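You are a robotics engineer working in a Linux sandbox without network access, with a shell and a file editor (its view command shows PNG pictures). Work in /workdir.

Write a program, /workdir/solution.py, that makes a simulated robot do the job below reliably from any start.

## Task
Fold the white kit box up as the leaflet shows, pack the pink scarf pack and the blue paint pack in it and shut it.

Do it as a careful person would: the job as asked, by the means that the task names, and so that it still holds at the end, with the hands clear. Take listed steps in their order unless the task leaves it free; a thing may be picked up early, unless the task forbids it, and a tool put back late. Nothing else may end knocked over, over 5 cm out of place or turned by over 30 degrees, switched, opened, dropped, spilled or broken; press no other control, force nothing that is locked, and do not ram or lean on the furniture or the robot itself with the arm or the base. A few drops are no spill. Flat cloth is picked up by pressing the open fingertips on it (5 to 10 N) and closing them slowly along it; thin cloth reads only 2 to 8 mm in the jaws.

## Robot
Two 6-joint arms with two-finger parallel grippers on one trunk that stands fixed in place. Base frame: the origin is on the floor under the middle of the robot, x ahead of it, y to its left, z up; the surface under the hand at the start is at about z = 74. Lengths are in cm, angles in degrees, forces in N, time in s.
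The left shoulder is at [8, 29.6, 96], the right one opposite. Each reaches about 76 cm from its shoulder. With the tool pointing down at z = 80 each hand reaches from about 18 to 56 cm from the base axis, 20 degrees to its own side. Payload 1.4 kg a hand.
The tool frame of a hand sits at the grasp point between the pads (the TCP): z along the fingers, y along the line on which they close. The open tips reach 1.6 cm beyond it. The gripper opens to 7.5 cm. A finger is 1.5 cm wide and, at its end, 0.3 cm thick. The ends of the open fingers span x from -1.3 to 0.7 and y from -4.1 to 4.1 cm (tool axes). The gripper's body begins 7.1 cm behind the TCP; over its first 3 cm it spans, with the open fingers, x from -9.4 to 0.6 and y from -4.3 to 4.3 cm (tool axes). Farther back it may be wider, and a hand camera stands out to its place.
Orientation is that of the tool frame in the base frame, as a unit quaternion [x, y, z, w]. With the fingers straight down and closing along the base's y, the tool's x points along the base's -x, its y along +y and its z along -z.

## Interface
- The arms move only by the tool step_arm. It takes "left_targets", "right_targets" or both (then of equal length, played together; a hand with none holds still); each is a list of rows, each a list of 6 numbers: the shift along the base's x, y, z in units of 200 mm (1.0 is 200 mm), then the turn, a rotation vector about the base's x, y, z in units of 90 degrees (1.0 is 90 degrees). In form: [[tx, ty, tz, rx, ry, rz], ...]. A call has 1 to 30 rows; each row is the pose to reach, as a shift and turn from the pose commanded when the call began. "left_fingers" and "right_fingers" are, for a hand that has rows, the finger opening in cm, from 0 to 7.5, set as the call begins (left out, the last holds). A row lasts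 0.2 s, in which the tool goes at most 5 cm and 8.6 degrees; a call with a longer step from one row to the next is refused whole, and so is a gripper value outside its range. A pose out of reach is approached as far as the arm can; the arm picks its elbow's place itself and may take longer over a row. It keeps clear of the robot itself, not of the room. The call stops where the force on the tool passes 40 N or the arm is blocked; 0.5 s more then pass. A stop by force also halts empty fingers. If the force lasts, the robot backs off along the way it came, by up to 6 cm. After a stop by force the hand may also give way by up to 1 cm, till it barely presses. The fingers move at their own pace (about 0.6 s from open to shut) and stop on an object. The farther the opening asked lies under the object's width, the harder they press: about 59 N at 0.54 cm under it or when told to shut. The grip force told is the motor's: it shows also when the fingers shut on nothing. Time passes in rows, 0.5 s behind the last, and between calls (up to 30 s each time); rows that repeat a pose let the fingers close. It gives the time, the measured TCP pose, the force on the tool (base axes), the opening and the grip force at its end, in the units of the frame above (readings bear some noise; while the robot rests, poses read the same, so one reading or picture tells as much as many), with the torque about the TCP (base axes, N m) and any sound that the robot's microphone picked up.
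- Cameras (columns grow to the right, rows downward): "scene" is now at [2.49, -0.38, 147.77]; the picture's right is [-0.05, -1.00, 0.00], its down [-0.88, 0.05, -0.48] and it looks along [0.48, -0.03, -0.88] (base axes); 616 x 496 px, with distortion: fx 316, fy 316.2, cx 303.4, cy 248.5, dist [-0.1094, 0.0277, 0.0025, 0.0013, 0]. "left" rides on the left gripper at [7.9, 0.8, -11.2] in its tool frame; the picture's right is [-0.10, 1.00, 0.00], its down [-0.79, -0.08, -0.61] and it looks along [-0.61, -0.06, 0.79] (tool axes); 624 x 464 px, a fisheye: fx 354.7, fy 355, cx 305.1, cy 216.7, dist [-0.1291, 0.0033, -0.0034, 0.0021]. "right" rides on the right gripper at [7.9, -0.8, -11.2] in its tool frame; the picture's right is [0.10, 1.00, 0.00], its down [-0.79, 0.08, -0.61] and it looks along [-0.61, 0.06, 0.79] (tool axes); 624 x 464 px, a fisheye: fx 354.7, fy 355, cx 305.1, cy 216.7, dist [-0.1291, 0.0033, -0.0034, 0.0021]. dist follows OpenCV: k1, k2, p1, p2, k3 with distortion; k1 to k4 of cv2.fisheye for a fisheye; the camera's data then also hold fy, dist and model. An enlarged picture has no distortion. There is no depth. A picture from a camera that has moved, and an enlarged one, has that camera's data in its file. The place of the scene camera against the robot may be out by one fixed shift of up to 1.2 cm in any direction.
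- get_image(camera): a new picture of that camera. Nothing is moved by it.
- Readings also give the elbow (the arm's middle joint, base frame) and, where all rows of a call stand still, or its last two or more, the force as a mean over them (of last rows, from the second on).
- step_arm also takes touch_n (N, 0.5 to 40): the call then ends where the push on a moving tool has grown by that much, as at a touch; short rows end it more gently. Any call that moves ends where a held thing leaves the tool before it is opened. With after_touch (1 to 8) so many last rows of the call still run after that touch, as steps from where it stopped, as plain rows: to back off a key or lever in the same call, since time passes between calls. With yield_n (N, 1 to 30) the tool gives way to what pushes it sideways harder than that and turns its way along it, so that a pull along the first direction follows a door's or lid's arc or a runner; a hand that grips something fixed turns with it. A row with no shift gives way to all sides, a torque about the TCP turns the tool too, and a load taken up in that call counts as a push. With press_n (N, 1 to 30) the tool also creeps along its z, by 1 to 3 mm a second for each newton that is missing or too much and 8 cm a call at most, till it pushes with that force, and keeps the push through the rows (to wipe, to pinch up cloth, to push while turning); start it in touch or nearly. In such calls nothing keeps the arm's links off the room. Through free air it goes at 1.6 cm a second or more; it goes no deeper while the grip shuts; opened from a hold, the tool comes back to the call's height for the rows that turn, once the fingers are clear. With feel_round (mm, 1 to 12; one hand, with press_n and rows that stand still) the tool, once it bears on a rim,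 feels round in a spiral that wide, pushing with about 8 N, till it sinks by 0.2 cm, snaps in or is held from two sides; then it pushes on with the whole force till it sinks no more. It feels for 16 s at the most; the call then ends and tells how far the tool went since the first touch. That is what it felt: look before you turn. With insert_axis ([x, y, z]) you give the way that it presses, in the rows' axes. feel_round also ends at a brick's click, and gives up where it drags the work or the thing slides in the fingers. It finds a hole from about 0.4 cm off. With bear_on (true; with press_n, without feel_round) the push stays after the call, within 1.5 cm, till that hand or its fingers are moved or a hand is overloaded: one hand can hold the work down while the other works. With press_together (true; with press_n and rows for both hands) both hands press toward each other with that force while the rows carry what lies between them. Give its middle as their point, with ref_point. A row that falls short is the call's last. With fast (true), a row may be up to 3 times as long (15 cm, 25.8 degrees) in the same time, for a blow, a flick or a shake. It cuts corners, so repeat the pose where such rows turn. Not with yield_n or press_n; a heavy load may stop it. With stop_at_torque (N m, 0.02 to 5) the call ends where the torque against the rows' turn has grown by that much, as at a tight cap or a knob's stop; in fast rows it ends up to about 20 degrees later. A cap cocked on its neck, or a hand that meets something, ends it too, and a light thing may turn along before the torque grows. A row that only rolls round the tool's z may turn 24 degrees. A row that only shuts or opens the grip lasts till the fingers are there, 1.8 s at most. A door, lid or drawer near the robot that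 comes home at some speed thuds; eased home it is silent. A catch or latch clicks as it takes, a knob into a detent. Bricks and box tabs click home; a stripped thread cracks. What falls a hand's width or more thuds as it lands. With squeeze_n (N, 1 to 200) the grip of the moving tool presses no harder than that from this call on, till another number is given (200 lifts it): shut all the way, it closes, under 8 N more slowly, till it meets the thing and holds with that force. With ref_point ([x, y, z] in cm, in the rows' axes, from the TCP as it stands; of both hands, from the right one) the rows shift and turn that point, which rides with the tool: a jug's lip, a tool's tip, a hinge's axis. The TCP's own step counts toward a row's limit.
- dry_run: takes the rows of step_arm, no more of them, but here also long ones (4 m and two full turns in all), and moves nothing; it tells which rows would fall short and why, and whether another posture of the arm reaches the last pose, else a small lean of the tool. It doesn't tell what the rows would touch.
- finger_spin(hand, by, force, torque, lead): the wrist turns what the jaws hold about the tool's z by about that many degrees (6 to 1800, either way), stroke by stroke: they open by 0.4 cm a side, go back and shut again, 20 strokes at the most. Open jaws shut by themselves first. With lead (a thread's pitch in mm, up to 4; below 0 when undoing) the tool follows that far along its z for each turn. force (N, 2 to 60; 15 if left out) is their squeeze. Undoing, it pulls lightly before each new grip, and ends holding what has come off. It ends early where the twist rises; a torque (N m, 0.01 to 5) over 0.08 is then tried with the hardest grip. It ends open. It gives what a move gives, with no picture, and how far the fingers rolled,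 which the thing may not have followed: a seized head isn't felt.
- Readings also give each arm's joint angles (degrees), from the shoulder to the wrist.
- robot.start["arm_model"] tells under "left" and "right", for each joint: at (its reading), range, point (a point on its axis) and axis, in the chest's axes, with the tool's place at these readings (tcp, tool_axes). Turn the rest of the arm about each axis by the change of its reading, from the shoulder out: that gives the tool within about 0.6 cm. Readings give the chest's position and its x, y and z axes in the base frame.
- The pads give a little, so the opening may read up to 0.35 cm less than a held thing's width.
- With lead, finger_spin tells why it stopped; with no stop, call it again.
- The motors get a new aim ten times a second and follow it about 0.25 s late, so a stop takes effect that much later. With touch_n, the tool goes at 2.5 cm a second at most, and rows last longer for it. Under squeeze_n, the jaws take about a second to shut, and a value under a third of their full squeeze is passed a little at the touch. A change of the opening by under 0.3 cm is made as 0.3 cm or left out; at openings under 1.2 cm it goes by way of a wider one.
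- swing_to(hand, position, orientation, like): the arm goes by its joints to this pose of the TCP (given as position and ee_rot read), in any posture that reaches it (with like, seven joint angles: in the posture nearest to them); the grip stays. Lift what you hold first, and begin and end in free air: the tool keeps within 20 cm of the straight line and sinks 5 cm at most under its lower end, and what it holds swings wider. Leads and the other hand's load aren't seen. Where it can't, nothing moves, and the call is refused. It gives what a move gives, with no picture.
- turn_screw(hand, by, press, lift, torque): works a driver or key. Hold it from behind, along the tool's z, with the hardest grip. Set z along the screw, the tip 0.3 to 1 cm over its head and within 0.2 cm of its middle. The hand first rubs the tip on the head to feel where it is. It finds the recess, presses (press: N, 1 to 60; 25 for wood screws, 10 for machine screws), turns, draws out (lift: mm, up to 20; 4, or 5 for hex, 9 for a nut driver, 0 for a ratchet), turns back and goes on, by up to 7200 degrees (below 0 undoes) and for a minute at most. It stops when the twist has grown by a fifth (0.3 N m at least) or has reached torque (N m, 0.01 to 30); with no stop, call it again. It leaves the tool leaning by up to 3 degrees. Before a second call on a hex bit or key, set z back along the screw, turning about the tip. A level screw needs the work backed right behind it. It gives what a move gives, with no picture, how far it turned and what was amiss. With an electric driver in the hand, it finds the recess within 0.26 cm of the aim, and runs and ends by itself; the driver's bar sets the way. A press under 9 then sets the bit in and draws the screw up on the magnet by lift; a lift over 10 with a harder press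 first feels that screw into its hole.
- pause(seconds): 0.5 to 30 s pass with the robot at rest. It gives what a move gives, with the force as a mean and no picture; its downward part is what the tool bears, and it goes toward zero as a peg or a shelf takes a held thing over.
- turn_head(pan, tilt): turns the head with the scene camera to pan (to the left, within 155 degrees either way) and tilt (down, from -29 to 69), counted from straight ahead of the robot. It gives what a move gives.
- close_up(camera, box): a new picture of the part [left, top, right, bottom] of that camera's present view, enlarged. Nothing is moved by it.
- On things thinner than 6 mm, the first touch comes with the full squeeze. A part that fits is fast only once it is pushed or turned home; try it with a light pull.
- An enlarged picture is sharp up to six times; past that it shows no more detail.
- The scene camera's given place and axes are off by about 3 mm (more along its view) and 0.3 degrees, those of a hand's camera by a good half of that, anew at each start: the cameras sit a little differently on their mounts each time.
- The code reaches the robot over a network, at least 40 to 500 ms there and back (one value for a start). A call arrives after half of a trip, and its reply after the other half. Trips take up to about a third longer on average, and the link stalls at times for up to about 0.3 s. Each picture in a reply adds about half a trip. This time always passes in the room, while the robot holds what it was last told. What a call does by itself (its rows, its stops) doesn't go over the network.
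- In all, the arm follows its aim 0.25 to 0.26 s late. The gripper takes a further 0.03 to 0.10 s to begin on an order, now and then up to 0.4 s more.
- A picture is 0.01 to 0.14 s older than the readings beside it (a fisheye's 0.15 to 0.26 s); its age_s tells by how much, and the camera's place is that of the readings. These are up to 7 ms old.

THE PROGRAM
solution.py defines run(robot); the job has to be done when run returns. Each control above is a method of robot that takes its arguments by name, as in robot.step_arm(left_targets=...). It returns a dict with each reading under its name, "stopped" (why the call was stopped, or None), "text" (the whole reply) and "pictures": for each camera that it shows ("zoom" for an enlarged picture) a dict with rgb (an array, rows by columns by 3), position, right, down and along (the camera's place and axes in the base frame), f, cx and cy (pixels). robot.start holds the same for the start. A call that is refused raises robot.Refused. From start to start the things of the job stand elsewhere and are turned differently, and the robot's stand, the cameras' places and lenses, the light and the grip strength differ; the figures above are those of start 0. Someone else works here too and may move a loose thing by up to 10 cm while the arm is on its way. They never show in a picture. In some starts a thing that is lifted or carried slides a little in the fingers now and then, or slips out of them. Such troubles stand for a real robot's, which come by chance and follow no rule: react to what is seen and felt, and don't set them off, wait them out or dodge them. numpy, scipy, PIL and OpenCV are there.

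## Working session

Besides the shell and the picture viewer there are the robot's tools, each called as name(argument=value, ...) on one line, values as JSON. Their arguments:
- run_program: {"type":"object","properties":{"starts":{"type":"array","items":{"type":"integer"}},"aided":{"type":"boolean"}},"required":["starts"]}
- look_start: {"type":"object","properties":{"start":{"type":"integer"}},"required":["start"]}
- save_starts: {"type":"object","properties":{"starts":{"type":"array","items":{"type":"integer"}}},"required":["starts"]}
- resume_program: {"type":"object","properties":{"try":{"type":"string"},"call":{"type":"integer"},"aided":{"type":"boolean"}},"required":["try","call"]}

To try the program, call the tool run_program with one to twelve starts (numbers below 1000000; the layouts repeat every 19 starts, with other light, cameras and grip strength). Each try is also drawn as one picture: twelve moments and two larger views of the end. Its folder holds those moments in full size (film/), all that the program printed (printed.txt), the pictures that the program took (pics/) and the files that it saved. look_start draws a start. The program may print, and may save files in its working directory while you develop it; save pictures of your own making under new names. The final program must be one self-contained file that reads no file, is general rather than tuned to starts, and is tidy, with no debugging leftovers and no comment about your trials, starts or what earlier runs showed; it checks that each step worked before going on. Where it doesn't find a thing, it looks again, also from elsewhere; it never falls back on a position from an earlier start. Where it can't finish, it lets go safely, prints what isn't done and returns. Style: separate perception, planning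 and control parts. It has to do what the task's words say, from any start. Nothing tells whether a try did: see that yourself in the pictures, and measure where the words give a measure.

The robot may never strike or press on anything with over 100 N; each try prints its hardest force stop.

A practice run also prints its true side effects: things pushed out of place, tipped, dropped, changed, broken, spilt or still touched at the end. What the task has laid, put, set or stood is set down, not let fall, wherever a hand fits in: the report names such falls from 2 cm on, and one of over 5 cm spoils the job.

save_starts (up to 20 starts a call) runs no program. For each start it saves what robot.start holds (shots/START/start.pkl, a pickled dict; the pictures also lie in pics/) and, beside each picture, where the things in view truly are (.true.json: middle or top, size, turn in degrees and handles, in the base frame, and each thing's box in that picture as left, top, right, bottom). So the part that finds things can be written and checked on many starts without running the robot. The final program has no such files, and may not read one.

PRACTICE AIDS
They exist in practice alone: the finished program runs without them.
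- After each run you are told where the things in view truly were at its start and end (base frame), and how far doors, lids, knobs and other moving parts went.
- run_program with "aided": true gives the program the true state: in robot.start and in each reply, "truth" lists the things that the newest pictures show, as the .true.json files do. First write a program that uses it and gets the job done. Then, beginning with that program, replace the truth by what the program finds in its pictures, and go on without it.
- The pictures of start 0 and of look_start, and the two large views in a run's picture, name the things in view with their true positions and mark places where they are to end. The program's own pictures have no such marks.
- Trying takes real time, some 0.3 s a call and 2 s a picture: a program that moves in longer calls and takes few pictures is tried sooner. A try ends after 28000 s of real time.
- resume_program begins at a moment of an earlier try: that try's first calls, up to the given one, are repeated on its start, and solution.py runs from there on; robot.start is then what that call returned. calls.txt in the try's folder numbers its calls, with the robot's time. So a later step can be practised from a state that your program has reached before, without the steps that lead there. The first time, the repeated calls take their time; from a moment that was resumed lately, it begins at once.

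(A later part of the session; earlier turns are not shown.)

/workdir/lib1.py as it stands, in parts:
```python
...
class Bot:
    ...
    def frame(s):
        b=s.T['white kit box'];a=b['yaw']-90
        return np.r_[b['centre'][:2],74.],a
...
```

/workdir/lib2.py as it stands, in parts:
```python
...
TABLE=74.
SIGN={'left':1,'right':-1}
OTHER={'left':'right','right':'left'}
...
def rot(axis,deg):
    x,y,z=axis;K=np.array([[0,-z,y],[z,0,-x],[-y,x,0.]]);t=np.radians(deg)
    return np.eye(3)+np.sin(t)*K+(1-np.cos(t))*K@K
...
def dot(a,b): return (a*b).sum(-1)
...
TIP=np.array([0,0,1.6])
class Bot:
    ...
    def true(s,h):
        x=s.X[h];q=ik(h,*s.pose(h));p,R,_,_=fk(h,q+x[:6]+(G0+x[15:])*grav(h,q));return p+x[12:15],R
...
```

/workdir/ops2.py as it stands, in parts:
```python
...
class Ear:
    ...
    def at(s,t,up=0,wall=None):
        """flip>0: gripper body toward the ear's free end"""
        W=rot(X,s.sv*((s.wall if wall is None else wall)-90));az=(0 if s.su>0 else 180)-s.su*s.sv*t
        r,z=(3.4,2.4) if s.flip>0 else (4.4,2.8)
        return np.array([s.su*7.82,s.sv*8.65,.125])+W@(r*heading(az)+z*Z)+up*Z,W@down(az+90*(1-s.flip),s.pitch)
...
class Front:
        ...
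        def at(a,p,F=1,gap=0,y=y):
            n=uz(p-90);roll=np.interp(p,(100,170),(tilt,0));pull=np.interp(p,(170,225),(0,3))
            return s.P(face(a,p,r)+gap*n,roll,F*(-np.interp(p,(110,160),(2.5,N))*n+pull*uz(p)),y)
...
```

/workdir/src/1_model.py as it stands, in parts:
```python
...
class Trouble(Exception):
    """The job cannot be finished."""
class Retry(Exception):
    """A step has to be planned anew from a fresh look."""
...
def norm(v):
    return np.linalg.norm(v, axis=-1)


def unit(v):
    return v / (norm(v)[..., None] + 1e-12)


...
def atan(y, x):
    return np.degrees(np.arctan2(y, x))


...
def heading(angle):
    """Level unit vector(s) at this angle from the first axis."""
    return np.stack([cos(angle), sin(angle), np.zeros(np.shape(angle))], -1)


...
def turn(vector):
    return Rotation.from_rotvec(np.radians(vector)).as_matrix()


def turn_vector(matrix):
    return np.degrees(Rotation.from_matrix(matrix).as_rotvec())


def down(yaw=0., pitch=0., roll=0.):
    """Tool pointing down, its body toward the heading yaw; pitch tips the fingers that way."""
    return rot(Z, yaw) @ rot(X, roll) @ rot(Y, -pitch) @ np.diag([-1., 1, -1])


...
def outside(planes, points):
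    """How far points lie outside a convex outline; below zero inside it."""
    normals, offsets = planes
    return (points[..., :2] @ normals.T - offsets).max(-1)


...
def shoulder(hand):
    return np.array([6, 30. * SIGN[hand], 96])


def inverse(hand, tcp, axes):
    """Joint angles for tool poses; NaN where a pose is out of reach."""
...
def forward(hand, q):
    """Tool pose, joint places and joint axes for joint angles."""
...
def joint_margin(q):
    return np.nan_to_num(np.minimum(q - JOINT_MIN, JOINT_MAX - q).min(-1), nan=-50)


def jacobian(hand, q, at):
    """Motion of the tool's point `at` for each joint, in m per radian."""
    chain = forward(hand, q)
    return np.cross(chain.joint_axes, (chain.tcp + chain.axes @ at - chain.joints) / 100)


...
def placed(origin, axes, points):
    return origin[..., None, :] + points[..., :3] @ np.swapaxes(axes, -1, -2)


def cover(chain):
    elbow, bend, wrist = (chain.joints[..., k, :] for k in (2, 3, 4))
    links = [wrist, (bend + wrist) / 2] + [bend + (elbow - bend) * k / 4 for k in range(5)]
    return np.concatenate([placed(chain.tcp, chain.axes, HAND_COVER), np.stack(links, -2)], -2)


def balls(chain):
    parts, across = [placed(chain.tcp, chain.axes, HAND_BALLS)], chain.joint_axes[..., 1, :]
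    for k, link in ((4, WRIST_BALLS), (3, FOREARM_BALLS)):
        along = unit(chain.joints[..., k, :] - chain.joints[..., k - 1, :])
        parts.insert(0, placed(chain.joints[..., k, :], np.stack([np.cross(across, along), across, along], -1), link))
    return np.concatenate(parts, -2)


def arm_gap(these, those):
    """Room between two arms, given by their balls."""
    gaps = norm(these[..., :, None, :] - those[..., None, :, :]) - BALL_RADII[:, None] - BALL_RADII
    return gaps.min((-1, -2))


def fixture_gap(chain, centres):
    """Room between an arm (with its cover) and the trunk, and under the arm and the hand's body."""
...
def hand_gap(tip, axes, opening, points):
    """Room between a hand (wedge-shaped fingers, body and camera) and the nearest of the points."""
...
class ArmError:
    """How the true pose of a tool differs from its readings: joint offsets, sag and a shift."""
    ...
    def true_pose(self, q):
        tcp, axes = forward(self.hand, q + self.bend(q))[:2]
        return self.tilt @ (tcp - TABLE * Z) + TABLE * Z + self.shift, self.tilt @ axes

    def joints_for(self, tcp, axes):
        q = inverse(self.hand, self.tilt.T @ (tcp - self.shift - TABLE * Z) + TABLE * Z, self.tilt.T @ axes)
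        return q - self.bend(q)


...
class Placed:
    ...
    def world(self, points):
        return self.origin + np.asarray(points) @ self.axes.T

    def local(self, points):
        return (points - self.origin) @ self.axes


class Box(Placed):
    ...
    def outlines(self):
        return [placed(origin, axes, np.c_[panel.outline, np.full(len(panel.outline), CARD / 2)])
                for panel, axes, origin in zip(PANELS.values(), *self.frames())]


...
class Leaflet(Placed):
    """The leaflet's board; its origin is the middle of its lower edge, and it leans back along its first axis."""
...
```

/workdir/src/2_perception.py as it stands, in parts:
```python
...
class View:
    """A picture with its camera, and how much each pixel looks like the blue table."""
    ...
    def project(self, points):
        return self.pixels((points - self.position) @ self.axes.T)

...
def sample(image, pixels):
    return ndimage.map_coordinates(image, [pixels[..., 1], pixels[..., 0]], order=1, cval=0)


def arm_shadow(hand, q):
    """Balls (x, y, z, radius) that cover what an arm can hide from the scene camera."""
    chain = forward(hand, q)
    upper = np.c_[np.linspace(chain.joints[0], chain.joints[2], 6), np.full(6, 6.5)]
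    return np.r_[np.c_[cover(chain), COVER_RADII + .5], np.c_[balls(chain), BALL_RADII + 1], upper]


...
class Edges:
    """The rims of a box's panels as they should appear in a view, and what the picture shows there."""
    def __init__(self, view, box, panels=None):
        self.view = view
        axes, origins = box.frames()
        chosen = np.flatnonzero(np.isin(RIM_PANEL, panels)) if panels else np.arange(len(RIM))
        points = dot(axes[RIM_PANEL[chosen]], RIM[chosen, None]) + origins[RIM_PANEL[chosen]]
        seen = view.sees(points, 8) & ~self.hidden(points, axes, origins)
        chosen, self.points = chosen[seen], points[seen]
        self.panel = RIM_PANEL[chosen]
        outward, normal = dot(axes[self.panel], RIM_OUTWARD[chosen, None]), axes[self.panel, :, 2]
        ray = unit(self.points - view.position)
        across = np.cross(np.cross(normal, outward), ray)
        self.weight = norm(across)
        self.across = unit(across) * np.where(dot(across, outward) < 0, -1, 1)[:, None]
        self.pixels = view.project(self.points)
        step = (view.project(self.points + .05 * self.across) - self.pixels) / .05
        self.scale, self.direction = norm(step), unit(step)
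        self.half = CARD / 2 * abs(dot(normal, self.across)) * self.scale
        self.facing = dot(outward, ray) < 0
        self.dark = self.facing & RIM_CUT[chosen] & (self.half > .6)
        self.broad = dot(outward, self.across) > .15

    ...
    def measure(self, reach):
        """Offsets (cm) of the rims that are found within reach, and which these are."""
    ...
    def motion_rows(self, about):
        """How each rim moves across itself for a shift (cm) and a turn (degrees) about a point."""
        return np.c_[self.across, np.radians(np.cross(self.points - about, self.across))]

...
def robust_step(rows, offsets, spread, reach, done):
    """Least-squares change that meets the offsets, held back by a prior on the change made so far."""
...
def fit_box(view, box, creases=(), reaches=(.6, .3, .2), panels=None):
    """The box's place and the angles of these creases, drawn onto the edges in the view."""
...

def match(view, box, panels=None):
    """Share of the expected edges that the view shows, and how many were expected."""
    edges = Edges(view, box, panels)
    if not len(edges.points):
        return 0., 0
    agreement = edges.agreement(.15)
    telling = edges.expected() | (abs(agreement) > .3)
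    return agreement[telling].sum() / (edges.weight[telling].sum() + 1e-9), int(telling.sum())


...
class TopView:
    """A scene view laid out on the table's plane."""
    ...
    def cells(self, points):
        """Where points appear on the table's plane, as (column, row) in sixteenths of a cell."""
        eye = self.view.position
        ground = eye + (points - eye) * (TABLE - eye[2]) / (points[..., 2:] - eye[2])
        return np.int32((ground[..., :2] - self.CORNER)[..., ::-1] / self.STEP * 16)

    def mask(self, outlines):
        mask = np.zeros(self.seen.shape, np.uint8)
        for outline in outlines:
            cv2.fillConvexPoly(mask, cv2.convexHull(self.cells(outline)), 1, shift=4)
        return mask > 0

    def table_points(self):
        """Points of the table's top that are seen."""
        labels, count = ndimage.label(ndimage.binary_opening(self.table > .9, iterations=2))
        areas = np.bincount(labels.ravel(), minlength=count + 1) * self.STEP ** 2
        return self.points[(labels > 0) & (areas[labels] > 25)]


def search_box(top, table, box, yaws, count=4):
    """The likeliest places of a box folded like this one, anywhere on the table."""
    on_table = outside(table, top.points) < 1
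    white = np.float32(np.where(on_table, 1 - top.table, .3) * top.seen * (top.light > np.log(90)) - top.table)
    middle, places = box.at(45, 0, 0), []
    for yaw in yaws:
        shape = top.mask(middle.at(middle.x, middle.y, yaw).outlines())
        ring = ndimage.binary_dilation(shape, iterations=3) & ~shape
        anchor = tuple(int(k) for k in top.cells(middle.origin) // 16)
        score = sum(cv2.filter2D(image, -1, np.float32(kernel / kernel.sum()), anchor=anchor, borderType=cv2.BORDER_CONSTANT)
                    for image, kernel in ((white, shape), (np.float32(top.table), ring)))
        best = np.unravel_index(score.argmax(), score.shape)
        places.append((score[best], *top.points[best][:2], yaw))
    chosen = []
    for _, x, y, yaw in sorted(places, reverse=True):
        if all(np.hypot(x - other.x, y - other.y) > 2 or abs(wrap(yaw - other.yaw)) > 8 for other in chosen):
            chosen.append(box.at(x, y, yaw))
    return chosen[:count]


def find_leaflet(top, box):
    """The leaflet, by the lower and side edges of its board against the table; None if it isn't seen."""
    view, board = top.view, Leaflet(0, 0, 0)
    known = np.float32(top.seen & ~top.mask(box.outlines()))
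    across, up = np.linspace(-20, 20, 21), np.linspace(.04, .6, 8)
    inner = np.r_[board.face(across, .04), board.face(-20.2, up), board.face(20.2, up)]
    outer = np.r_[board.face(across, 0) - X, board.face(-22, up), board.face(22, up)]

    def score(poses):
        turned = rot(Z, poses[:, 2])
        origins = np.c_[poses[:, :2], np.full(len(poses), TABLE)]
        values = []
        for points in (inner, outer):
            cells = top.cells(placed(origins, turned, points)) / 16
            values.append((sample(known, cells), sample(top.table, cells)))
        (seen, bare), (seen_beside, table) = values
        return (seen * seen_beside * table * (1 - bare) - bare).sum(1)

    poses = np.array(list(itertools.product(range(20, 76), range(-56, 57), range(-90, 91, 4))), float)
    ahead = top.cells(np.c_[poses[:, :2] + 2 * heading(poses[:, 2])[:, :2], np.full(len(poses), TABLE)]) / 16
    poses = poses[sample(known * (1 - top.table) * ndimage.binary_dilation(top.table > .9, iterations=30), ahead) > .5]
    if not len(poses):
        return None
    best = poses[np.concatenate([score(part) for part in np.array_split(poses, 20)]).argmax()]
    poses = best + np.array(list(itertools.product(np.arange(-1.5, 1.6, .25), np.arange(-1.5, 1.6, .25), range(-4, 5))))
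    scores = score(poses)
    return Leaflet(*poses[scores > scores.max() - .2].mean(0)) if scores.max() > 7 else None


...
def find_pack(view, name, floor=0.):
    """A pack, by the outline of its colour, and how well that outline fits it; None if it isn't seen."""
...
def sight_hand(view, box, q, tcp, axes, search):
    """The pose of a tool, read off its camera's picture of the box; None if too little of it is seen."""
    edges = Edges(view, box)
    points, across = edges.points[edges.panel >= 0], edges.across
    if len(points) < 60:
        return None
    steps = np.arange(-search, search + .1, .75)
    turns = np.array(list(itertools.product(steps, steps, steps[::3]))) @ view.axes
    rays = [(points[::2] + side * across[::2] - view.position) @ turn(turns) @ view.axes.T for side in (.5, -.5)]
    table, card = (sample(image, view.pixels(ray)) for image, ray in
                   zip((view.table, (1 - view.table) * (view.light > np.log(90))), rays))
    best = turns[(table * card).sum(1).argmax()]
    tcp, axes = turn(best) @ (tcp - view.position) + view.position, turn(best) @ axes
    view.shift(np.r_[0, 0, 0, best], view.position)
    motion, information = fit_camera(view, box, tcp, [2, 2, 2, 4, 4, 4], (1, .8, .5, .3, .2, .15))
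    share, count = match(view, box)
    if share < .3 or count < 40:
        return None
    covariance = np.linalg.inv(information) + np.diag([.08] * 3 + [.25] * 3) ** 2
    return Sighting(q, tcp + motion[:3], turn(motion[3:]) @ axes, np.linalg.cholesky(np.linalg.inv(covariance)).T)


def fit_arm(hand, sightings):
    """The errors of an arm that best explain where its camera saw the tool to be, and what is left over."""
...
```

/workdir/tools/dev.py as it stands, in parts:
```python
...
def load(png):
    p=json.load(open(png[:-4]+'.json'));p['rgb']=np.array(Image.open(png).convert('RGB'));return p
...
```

```bash
cd /workdir; python3 - <<'E'
s=open('src/2_perception.py').read()
a=s.index("    def table_points(self):");b=s.index("def search_box")
s=s[:a]+'''    def borders(self, things):
        """Half planes of the table's borders, as far as they are seen beside these outlines."""
        labels, count = ndimage.label(ndimage.binary_opening(self.table > .6, iterations=2))
        areas = np.bincount(labels.ravel(), minlength=count + 1) * self.STEP ** 2
        points = self.points[(labels > 0) & (areas[labels] > 12)]
        if not len(points):
            return None
        hull = cv2.approxPolyDP(cv2.convexHull(np.float32(points[:, :2])), .8, True)[:, 0].astype(float)
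        bare, normals, offsets = np.float32(self.seen & ~self.mask(things)) * (1 - self.table), [], []
        for a, b in zip(hull, np.roll(hull, -1, 0)):
            outward = np.cross(np.r_[unit(b - a), 0], Z)
            line = np.linspace(np.r_[a, TABLE], np.r_[b, TABLE], int(norm(b - a)) + 1)
            inner, outer = (self.cells(line + side * outward)[:, ::-1][:, ::-1] / 16 for side in (-1.2, 1.5))
            if (sample(self.table, inner) * sample(bare, outer)).sum() > 10:
                normals.append(outward[:2])
                offsets.append(outward[:2] @ a)
        return np.reshape(normals + [[1, 0]], (-1, 2)), np.array(offsets + [self.points[-1, -1, 0]])


'''.replace("[:, ::-1][:, ::-1]","")+s[b:]
s=s.replace('''def find_leaflet(top, box):''','''def find_leaflet(top, table, box):''')
s=s.replace('''    view, board = top.view, Leaflet(0, 0, 0)
''','''    board = Leaflet(0, 0, 0)
''')
a=s.index("    ahead = top.cells(");b=s.index("    if not len(poses):")
s=s[:a]+'''    feet = placed(np.c_[poses[:, :2], 0 * poses[:, 0]], rot(Z, poses[:, 2]), np.array([[0, 21, 0], [0, -21, 0], [15, 0, 0]]))
    poses = poses[outside(table, feet).max(1) < 1]
    ahead = top.cells(np.c_[poses[:, :2] + 2 * heading(poses[:, 2])[:, :2], np.full(len(poses), TABLE)]) / 16
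    poses = poses[sample(top.table, ahead) < .5]
'''+s[b:]
s=s.replace("points, across = edges.points[edges.panel >= 0], edges.across","points, across = edges.points[edges.cut], edges.across[edges.cut]")
s=s.replace("        self.dark = self.facing & RIM_CUT[chosen] & (self.half > .6)","        self.cut = RIM_CUT[chosen]\n        self.dark = self.facing & self.cut & (self.half > .6)")
open('src/2_perception.py','w').write(s)
E
cat > src/3_planning.py <<'E'


# ===================================================================================== planning

# A pose puts the tool's point `at` on `point`; `force` is what the hand is to exert there.
Pose = namedtuple('Pose', 'point axes force at', defaults=(None, TIP))
PARK = {hand: Pose(np.array([28, 38. * sign, 98]), down(0, 10), at=np.zeros(3)) for hand, sign in SIGN.items()}
GOOD, FAIR = 8, 3.5        # ease of a pose: degrees to a joint's end, or eighths of a cm to an obstacle


def in_world(frame, pose):
    force = None if pose.force is None else frame.axes @ pose.force
    return Pose(frame.world(pose.point), frame.axes @ pose.axes, force, pose.at)


def stacked(poses):
    """TCP places and axes of a list of poses."""
    return np.array([pose.point - pose.axes @ pose.at for pose in poses]), np.array([pose.axes for pose in poses])


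class Way:
    """One way of doing a step: a hand, its key poses in the box frame and the points that must lie on the table."""

    def __init__(self, hand, poses, cost=0., feet=(), opening=7.5, **settings):
        self.hand, self.poses, self.cost, self.opening = hand, poses, cost, opening
        self.feet = np.reshape(feet, (-1, 3))
        self.helper = None
        vars(self).update(settings)


class Scene:
    """What is known of the table, the things on it and the arms' errors."""

    def __init__(self):
        self.table = self.box = self.leaflet = None
        self.packs, self.packed = {}, {}           # on the table, and in the box's frame
        self.errors = {hand: ArmError(hand) for hand in SIGN}

    def loose_points(self, but=None):
        return np.concatenate([np.zeros((0, 3))] + [pack.rim() for name, pack in self.packs.items() if name != but])

    def joints(self, hand, tcp, axes):
        """Roughly the joint readings at these true poses."""
        return inverse(hand, tcp - self.errors[hand].shift, axes) - self.errors[hand].offset

    def ease(self, hand, tcp, axes):
        """How far poses are from the joints' ends, the trunk, the table and the leaflet."""
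        q = self.joints(hand, tcp, axes)
        ease = np.array(joint_margin(q))
        within = ease > 0
        chain = forward(hand, q[within])
        centres = cover(chain)
        gap = fixture_gap(chain, centres)
        if self.leaflet:
            centres = centres + (tcp[within] - chain.tcp)[:, None]
            gap = np.minimum(gap, (self.leaflet.gap(centres) - COVER_RADII).min(-1))
        ease[within] = np.minimum(ease[within], 8 * gap)
        return ease

    def rate(self, ways, places):
        """The ease of each way (columns) with the box at each place (rows of x, y, yaw)."""
        origins, turned = np.c_[places[:, :2], np.full(len(places), TABLE)], rot(Z, places[:, 2])
        ratings = np.full((len(places), len(ways)), 30.)
        for column, way in enumerate(ways):
            if len(way.feet):
                ratings[:, column] = np.minimum(30, -8 * outside(self.table, placed(origins, turned, way.feet)).max(1))
        for hand, key in itertools.product(SIGN, range(max((len(way.poses) for way in ways), default=0))):
            columns = np.flatnonzero([way.hand == hand and key < len(way.poses) for way in ways])
            rows, picks = np.nonzero(ratings[:, columns] > 0)
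            if len(rows):
                tcp, axes = stacked([ways[column].poses[key] for column in columns])
                ease = self.ease(hand, origins[rows] + dot(turned[rows], tcp[picks, None]), turned[rows] @ axes[picks])
                ratings[rows, columns[picks]] = np.minimum(ratings[rows, columns[picks]], ease)
        return ratings

    def way_balls(self, way, box):
        tcp, axes = stacked([in_world(box, pose) for pose in way.poses])
        return balls(forward(way.hand, self.joints(way.hand, tcp, axes)))

    def ranked(self, ways, box, least):
        """The ways that are easy enough with the box there, best first."""
        ease = self.rate(ways, np.array([[box.x, box.y, box.yaw]]))[0]
        for way, value in zip(ways, ease):
            way.ease = value
        return sorted((way for way in ways if way.ease >= least),
                      key=lambda way: way.cost - 2 * min(way.ease, 12) - .4 * min(way.ease, 25))

    def choose(self, step, box, least):
        """The best way of doing a step with the box there, with its helper if it needs one; None if there is none."""
        loose, helpers = self.loose_points(step.pack), {}
        for way in self.ranked(step.ways(self, box), box, least)[:25]:
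            tcp, axes = stacked([in_world(box, pose) for pose in way.poses])
            if hand_gap(tcp + axes @ TIP, axes, way.opening, loose).min() < .6:
                continue
            other = OTHER[way.hand]
            if other not in helpers:
                wanted = step.helpers(box, other)
                helpers[other] = wanted and self.ranked(wanted, box, least)
            if helpers[other] is None:
                return way
            taken = self.way_balls(way, box)
            for helper in helpers[other]:
                if arm_gap(self.way_balls(helper, box)[:, None], taken).min() > 1.2 + least / 8:
                    way.helper = helper
                    return way
        return None

    def room(self, box, places):
        """How far the box at these places keeps from the leaflet, the packs, the trunk and the table's border."""
        origins, turned = np.c_[places[:, :2], np.full(len(places), TABLE)], rot(Z, places[:, 2])
        rim = placed(origins, turned, box.local(box.rim()[::2]))
        middle = placed(origins, turned, np.array([[-6., 0, 0], [2, 0, 0]]))
        gaps = [-outside(self.table, middle).max(1) - 3, np.hypot(rim[..., 0], rim[..., 1]).min(1) - 13,
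                np.maximum(rim[..., 0] - CHEST_FRONT, TABLE + 1.2 - rim[..., 2] + 2).min(1)]
        if self.leaflet:
            gaps.append(self.leaflet.gap(rim).min(1))
        for pack in self.packs.values():
            beside = abs(pack.local(rim)[..., :2]) - pack.size[:2] / 2
            gaps.append(np.minimum(beside.max(-1).min(1), norm((origins - pack.origin)[:, :2]) - 12))
        return np.min(gaps, 0)

    def open_places(self, box):
        """Places to which the box can be slid in a straight line."""
        here = np.array([box.x, box.y, box.yaw])
        grid = np.array(list(itertools.product(range(24, 58, 2), range(-24, 26, 2), range(-60, 61, 6))), float)
        grid[:, 2] += box.yaw
        allowed = min(self.room(box, here[None])[0] - .2, .7)
        for share, least in ((1, 1.5), (.5, allowed), (.25, allowed), (.75, allowed), (.1, allowed)):
            parts = np.array_split(here + (grid - here) * share, len(grid) // 500 + 1)
            grid = grid[np.concatenate([self.room(box, part) for part in parts]) > least]
        return grid

    def better_place(self, agenda, slide, least):
        """A place for the box that allows the first of these (step, box) pairs and as many more as can be."""
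        box = self.box
        places, here = self.open_places(box), np.array([box.x, box.y, box.yaw])
        grips = slide.ranked(self, box, least)
        places = places[self.rate(grips, places).max(1, initial=0) >= least]
        merit, count = np.zeros(len(places)), np.zeros(len(places))
        alive = np.arange(len(places))
        for number, (step, state) in enumerate(agenda):
            ways = step.ways(self, state)
            ease = self.rate(ways, places[alive])
            value = np.where(ease >= least + 1, np.minimum(ease, 20) - [way.cost / 2 for way in ways], -99)
            value = value.max(1, initial=-99)
            alive, value = alive[value > -99], value[value > -99]
            merit[alive] += value
            count[alive] = number + 1
            if not len(alive):
                break
        effort = .15 * norm((places - here) * [1, 1, .3])
        order = np.argsort(effort - 100 * count - merit / np.maximum(count, 1))
        tried = []
        for place in places[order[count[order] > 0]]:
            if len(tried) < 30 and all(norm((place - other) * [1, 1, .3]) > 2.5 for other in tried):
                tried.append(place)
                way = slide.way_to(self, grips, place, least)
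                if way and self.choose(agenda[0][0], box.at(*place), least):
                    return way
        return None

    def route(self, hand, start, goal, opening, other, load=None):
        """Joint angles along a clear path between two postures, and the least room on it."""
        count = int(np.clip(abs(goal - start).max() / 6, 3, 60))
        share = np.linspace(0, 1, count + 1)[1:, None]
        tcp, axes = forward(hand, start + (goal - start) * share)[:2]
        bows = np.array(list(itertools.product((0, 5, 10, -5), SIGN[hand] * np.array([0, 8, 16]), (0, 3, 7, 13))))
        tcp = tcp + bows[:, None] * np.sin(np.pi * share) ** .7
        q = inverse(hand, tcp, np.broadcast_to(axes, tcp.shape + (3,)))
        chain = forward(hand, q)
        true_tcp, true_axes = forward(hand, q + self.errors[hand].offset)[:2]
        true_tcp = true_tcp + self.errors[hand].shift
        tips, centres = true_tcp + true_axes @ TIP, cover(chain)
        gaps = [joint_margin(q) / 4 + .5, fixture_gap(chain, centres) + .5, arm_gap(balls(chain), other) - 1,
                tips[..., 2] - TABLE - 1]
        if self.leaflet:
            gaps.append((self.leaflet.gap(centres + (true_tcp - chain.tcp)[..., None, :]) - COVER_RADII).min(-1) + .5)
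        if self.box:
            things = np.r_[self.box.rim(1.), self.loose_points(load and load.name)]
            gaps.append(hand_gap(tips, true_axes, opening, things) + .5)
            if load and len(things):
                beside = norm((things - tips[..., None, :])[..., :2]) - load.size[0] / 2 - 3
                gaps.append(np.maximum(beside, tips[..., None, 2] - things[:, 2] - .2).min(-1) + 1)
        room = np.nan_to_num(np.min(gaps, 0), nan=-9)
        wanted = np.minimum(3, 1.2 + 12 * np.minimum(share, 1 - share)[:, 0])
        best = (np.minimum(room - wanted, 0)[:, :-1].min(1) - .01 * abs(bows).sum(1)).argmax()
        return q[best], room[best, :-1].min()

    def viewpoints(self, hand, camera, count):
        """Varied poses from which a hand's camera (its place and axis in the tool frame) sees much of the blank."""
        random = np.random.default_rng(0)
        tips = random.uniform([22, -30, TABLE + 9], [62, 28, TABLE + 17], (3000, 3))
        bearings = atan(*(tips - shoulder(hand))[:, 1::-1].T)
        angles = random.uniform([-20, -50, -100], [45, 50, 100], (3000, 3))
        axes = down(bearings, angles[:, 0], angles[:, 1]) @ rot(Z, angles[:, 2])
        tcp = tips - axes @ TIP
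        rays = unit(self.box.world(RIM[RIM_CUT][::3]) - (tcp + axes @ camera[0])[:, None])
        seen = (dot(rays, (axes @ camera[1])[:, None]) > cos(42)).mean(1)
        usable = (self.ease(hand, tcp, axes) > 14) & (seen > .3)
        if self.leaflet:
            usable &= self.leaflet.gap(placed(tcp, axes, HAND_COVER)).min(1) > 7
        tips, axes, q, seen = tips[usable], axes[usable], inverse(hand, tcp, axes)[usable], seen[usable]
        if len(q) < count:
            return []
        features = q * [2, 2, 1.5, 1, 1, .5]
        chosen = [int(seen.argmax())]
        while len(chosen) < count:
            chosen.append(int((norm(features[:, None] - features[chosen]).min(1) * np.sqrt(seen)).argmax()))
        tour = chosen[:1]
        while len(tour) < count:
            tour.append(min(set(chosen) - set(tour), key=lambda k: abs(q[k] - q[tour[-1]]).max()))
        return [Pose(tips[k], axes[k]) for k in tour]
E
cat > src/4_control.py <<'E'


# ====================================================================================== control

class Arms:
    """Moves the hands along true poses, allowing for the arms' errors and their softness."""

    def __init__(self, robot, scene):
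        self.robot, self.scene, self.reading = robot, scene, robot.start
        self.command = {hand: self.read(hand) for hand in SIGN}
        self.parked = dict.fromkeys(SIGN, False)
        self.heard = ''

    def call(self, control, **arguments):
        reply = getattr(self.robot, control)(**arguments)
        if 'left_position' in reply:
            self.reading = reply
        self.heard += ' '.join(line for line in reply['text'].splitlines() if line.startswith('heard'))
        return reply

    def read(self, hand):
        return (np.array(self.reading[f'{hand}_position'], float),
                Rotation.from_quat(self.reading[f'{hand}_ee_rot']).as_matrix())

    def joints(self, hand):
        return inverse(hand, *self.read(hand))

    def opening(self, hand):
        return self.reading[f'{hand}_gripper_width']

    def pose(self, hand):
        """Where the middle of the fingertips truly is."""
        tcp, axes = self.scene.errors[hand].true_pose(self.joints(hand))
        return Pose(tcp + axes @ TIP, axes)

    def aim(self, hand, pose):
        """The pose to command so that the hand takes this true pose and exerts its force."""
        q = self.scene.errors[hand].joints_for(pose.point - pose.axes @ pose.at, pose.axes)
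        if joint_margin(q) < -3:
            raise Retry('a pose is out of reach')
        if pose.force is not None:
            q = q + np.degrees(jacobian(hand, q, pose.at) @ pose.force / JOINT_STIFFNESS)
        return forward(hand, np.clip(q, JOINT_MIN + .5, JOINT_MAX - .5))[:2]

    def rows(self, paths, step, swing):
        """Cuts the hands' paths into rows of at most so many cm and degrees."""
        paths = {hand: [self.command[hand]] + path for hand, path in paths.items()}
        rows = {hand: [] for hand in paths}
        for k in range(1, len(next(iter(paths.values())))):
            moves = {hand: (path[k][0] - path[k - 1][0], turn_vector(path[k][1] @ path[k - 1][1].T))
                     for hand, path in paths.items()}
            count = int(max(max(norm(shift) / step, norm(spin) / swing) for shift, spin in moves.values()) + .9999)
            for (hand, (shift, spin)), share in itertools.product(moves.items(), np.linspace(0, 1, max(count, 1) + 1)[1:]):
                rows[hand].append((paths[hand][k - 1][0] + share * shift, turn(share * spin) @ paths[hand][k - 1][1]))
        return rows

    def play(self, paths, openings=None, step=4., swing=8., wait=0, **options):
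        """Plays commanded poses for one or both hands; `wait` rows more let the fingers close."""
        rows = {hand: path + path[-1:] * wait for hand, path in self.rows(paths, step, swing).items()}
        fingers = {f'{hand}_fingers': float(np.clip(opening, 0, 7.5))
                   for hand, opening in (openings or {}).items() if opening is not None}
        self.parked.update(dict.fromkeys(paths, False))
        for first in range(0, len(next(iter(rows.values()))), 20):
            targets = {f'{hand}_targets': [
                np.r_[(tcp - self.command[hand][0]) / 20, turn_vector(axes @ self.command[hand][1].T) / 90].tolist()
                for tcp, axes in path[first:first + 20]] for hand, path in rows.items()}
            reply = self.call('step_arm', **targets, **fingers, **options)
            short = [hand for hand in rows if reply['stopped'] or f'{hand} hand out of reach' in reply['text']]
            self.command.update({hand: self.read(hand) if hand in short else path[first:first + 20][-1]
                                 for hand, path in rows.items()})
            if short:
                return reply['stopped'] or 'out of reach'
        return None

    def move(self, paths, openings=None, frame=None, **options):
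        """Moves hands along lists of true poses, given in a frame or else in the base frame."""
        paths = {hand: [self.aim(hand, in_world(frame, pose) if frame else pose) for pose in path]
                 for hand, path in paths.items()}
        stop = self.play(paths, openings, **options)
        for _ in range(2):
            if stop and 'left the' in stop and not self.scene.carried:
                lead = next(iter(paths))
                tcp, axes = self.command[lead]
                nearest = int(np.argmin([norm(p - tcp) + norm(turn_vector(a @ axes.T)) / 10 for p, a in paths[lead]]))
                stop = self.play({hand: path[nearest:] for hand, path in paths.items()}, openings, **options)
        if stop and (stop != 'out of reach' or any(
                norm(self.command[hand][0] - path[-1][0]) > 1.5 for hand, path in paths.items())):
            raise Retry(stop)

    def grip(self, hand, opening, squeeze=200, wait=2):
        self.play({hand: [self.command[hand]]}, {hand: opening}, wait=wait, squeeze_n=squeeze)

    def relax(self, hand):
        """Stops pressing."""
        self.play({hand: [self.read(hand)]}, step=1)

    def travel(self, hand, pose, opening=None):
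        """Takes a hand through free air to a true pose."""
        goal = inverse(hand, *self.aim(hand, pose))
        start = np.clip(inverse(hand, *self.command[hand]), JOINT_MIN, JOINT_MAX)
        other = balls(forward(OTHER[hand], self.joints(OTHER[hand])))
        width = self.opening(hand) if opening is None else opening
        path, room = self.scene.route(hand, start, goal, width, other, self.scene.carried)
        if room < -.3:
            raise Retry('no clear path')
        stop = self.play({hand: list(zip(*forward(hand, path)[:2]))}, {hand: opening}, step=4.8, swing=8.4)
        if stop and (stop != 'out of reach' or norm(self.command[hand][0] - forward(hand, goal).tcp) > 1.5):
            raise Retry(stop)

    def park(self, hand):
        if not self.parked[hand]:
            self.travel(hand, PARK[hand])
            self.parked[hand] = True

    def withdraw(self, hand):
        """Lets go of whatever a hand touches, draws it back along its fingers and parks it."""
        if self.parked[hand]:
            return
        self.relax(hand)
        if .08 < self.opening(hand) < 6:
            self.grip(hand, self.opening(hand) + 1.5)
        for direction, distance in itertools.product((-self.pose(hand).axes[:, 2], Z), (8, 5, 3)):
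            point, axes = self.pose(hand)[:2]
            if point[2] > TABLE + 8:
                break
            if self.scene.ease(hand, (point + distance * direction - axes @ TIP)[None], axes[None])[0] > 0:
                self.play({hand: [self.aim(hand, Pose(point + distance * direction, axes))]}, step=2)
        self.park(hand)


class Eyes:
    """Takes pictures and keeps the scene up to date."""
    HEAD_POSES = ((-8, 62), (-30, 58), (15, 58))

    def __init__(self, arms):
        self.arms, self.scene = arms, arms.scene
        self.correction, self.white, self.wide = np.zeros(6), {}, None

    def view(self, picture, camera='scene'):
        if camera != 'scene':
            view = View(picture, white=self.white.get(camera))
        else:
            shadows = np.concatenate([arm_shadow(hand, self.arms.joints(hand)) for hand in SIGN])
            view = View(picture, shadows, self.white.get(camera))
            view.shift(self.correction, view.position)
        self.white.setdefault(camera, view.white)
        return view

    def whole(self):
        self.wide = self.view(self.arms.call('get_image', camera='scene')['pictures']['scene'])
        return self.wide

    def zoom(self, points, margin=3.):
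        """An enlarged scene picture that holds these points."""
        points = points[points[:, 0] > min(CHEST_FRONT + 2, points[:, 0].max() - 5)]
        pixels = self.wide.project(np.r_[points + margin * heading(45) * 1.4, points - margin * heading(45) * 1.4])
        size = np.array(self.wide.table.shape[::-1])
        half = size / 2 * np.clip((np.ptp(pixels, axis=0) / size).max(), 1 / 6, 1)
        middle = np.clip((pixels.min(0) + pixels.max(0)) / 2, half, size - half)
        window = [int(k) for k in np.r_[middle - half, middle + half]]
        return self.view(self.arms.call('close_up', camera='scene', box=window)['pictures']['zoom'])

    def from_hand(self, hand):
        """A picture from a hand's camera, placed where that camera truly is."""
        view = self.view(self.arms.call('get_image', camera=hand)['pictures'][hand], hand)
        (tcp, axes), error, true = self.arms.read(hand), self.scene.errors[hand], self.arms.pose(hand)
        true_tcp, true_axes = true.point + true.axes @ (error.camera_shift - TIP), true.axes @ error.camera_turn
        view.shift(np.r_[true_tcp - tcp, turn_vector(true_axes @ axes.T)], tcp)
        return view, true_tcp, true_axes

    def search_box(self, box, yaws):
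        """Seeks a box folded like this one all over the table."""
        top = TopView(self.whole())
        table = self.scene.table or top.borders([])
        if table is None:
            return None
        fits = [fit_box(top.view, place, reaches=(2, 1.5, 1, .6)) for place in search_box(top, table, box, yaws)]
        shares = [match(top.view, fit) for fit in fits]
        best = int(np.argmax([share * min(count, 150) for share, count in shares]))
        return fits[best] if shares[best][0] > .35 and shares[best][1] > 40 else None

    def survey(self):
        """Finds the blank, the table, the leaflet and the packs, and the scene camera's own error."""
        scene = self.scene
        for pan, tilt in self.HEAD_POSES:
            self.arms.call('turn_head', pan=pan, tilt=tilt)
            scene.box = self.search_box(Box(0, 0, 0), range(-180, 180, 4))
            if scene.box:
                break
        else:
            raise Trouble('the blank was not found')
        view = self.zoom(scene.box.rim())
        for reaches in ((1, .6), (.4, .3), (.2, .2)):
            scene.box = fit_box(view, scene.box, reaches=reaches)
            motion, scene.box = fit_scene_camera(view, scene.box, self.correction, reaches[-1])
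            self.correction = self.correction + motion
        self.look_round()

    def look_round(self):
        """Finds the table's borders, the leaflet and the packs that are not packed yet."""
        scene, top = self.scene, TopView(self.whole())
        if scene.table is None:
            scene.table = top.borders(scene.box.outlines())
        scene.leaflet = find_leaflet(top, scene.table, scene.box) or scene.leaflet
        for name in set(PACK_SIZES) - set(scene.packed):
            scene.packs.pop(name, None)
            pack, _ = find_pack(top.view, name)
            if pack:
                scene.packs[name] = pack

    def calibrate(self, hand):
        """Learns an arm's errors from its camera's pictures of the blank."""
        arms, scene, sightings = self.arms, self.scene, []
        picture, (tcp, axes) = arms.call('get_image', camera=hand)['pictures'][hand], arms.read(hand)
        camera = (np.array(picture['position']) - tcp) @ axes, np.array(picture['along']) @ axes
        for pose in scene.viewpoints(hand, camera, 14):
            try:
                arms.travel(hand, pose, 7.5)
            except Retry:
                continue
            view, tcp, axes = self.from_hand(hand)
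            sighting = sight_hand(view, scene.box, arms.joints(hand), tcp, axes, 3 if len(sightings) > 2 else 7.5)
            if sighting:
                sightings.append(sighting)
            if sighting and len(sightings) in (1, 3, 7):
                scene.errors[hand], _ = fit_arm(hand, sightings)
        arms.park(hand)
        if len(sightings) < 7:
            return False
        scene.errors[hand], misfits = fit_arm(hand, sightings)
        return np.median(misfits) < 5
E
python3 - <<'E'
s=open('/workdir/src/2_perception.py').read()
s=s.replace('''def match(view''','''def fit_scene_camera(view, box, done, reach):
    """Moves the scene camera and the blank together, till the blank has its true size and shape."""
    edges = Edges(view, box)
    offsets, found = edges.measure(reach)
    rows = np.c_[-edges.motion_rows(view.position), edges.motion_rows(box.origin)[:, [0, 1, 5]]]
    change, _ = robust_step(rows[found], offsets, [.01, .01, .8, .15, .15, .01, 9, 9, 9], reach, np.r_[done, 0, 0, 0])
    view.shift(change[:6], view.position)
    return change[:6], box.at(box.x + change[6], box.y + change[7], box.yaw + change[8])


def match(view''')
open('/workdir/src/2_perception.py','w').write(s)
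s=open('/workdir/src/3_planning.py').read()
s=s.replace("self.table = self.box = self.leaflet = None","self.table = self.box = self.leaflet = self.carried = None")
open('/workdir/src/3_planning.py','w').write(s)
E
cd /workdir; grep -h -o "STOP.*" runs/*/printed.txt | cut -c40-260 | sed -E 's/.*\] //' | sed -E 's/[0-9.]+/N/g' | cut -c1-150 | sort | uniq -c | sort -rn | head; python3 - <<'E'
import pickle,glob,re,collections
c=collections.Counter()
for f in glob.glob('/workdir/runs/*/log.pkl'):
    for r in pickle.load(open(f,'rb')):
        if r.get('stopped'): c[re.sub(r'[0-9.]+','N',str(r['stopped']))[:200]]+=1
print(c)
E
```

```text
     21 right hand out of reach, approached as far as the arm can: row N (row N: the arm would meet the robot's body; short by N cm and N degree stops so far:
     15 w N left hand out of reach, approached as far as the arm can: row N (row N: the arm would meet the other arm; shor
      4 w N right hand out of reach, approached as far as the arm can: row N (row N: the arm would meet the robot's body; 
      4 right hand out of reach, approached as far as the arm can: row N (row N: the arm would meet the other arm; short by N cm and N degrees)
      4 left hand out of reach, approached as far as the arm can: row N (row N: the arm would meet the other arm; short by N cm and N degrees)
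      3 stops so far: N, the hardest at N N stopped in row N (right hand): the force on the tool passed its limit at N N (the readings are from after the stop
      3 stopped in row N (left hand): the held thing left the tool; the commanded pose is now the measured one
      3 right hand out of reach, approached as far as the arm can: row N (row N: the arm would meet the robot's body; short by N cm and N degree
      3 right hand out of reach, approached as far as the arm can: row N (row N: the arm would meet the robot's body; short by N cm and N degr stops so far: N
      2 left hand out of reach, approached as far as the arm can: row N (row N: joint N at its end (N is at the shoulder); short by N cm and N d
Counter({'stopped in row N (left hand): the held thing left the tool; the commanded pose is now the measured one': 3, 'stopped in row N (right hand): the force on the tool passed its limit at N N (the readings are from after the stop); the commanded pose is now the measured one': 2, "stopped in row N (right hand): the arm was blocked (arm near the robot's body); the commanded pose is now the measured one": 2, "stopped in row N (right hand): the force on the tool passed its limit at N N (the readings are from after the stop) (hand on the robot's body); the commanded pose is now the measured one": 2, "stopped in row N (right hand): the force on the tool changed by as much as was asked; the commanded pose now lies on the row's line, as far along as the tool got": 1, "stopped in row N (left hand): the force on the tool changed by as much as was asked; the commanded pose now lies on the row's line, as far along as the tool got": 1, 'stopped in row N (left hand): the force on the tool passed its limit at N N (the readings are from after the stop); the commanded pose is now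 the measured one': 1, 'stopped in row N (right hand): the arm was blocked (hand on something outside); the commanded pose is now the measured one': 1})
```

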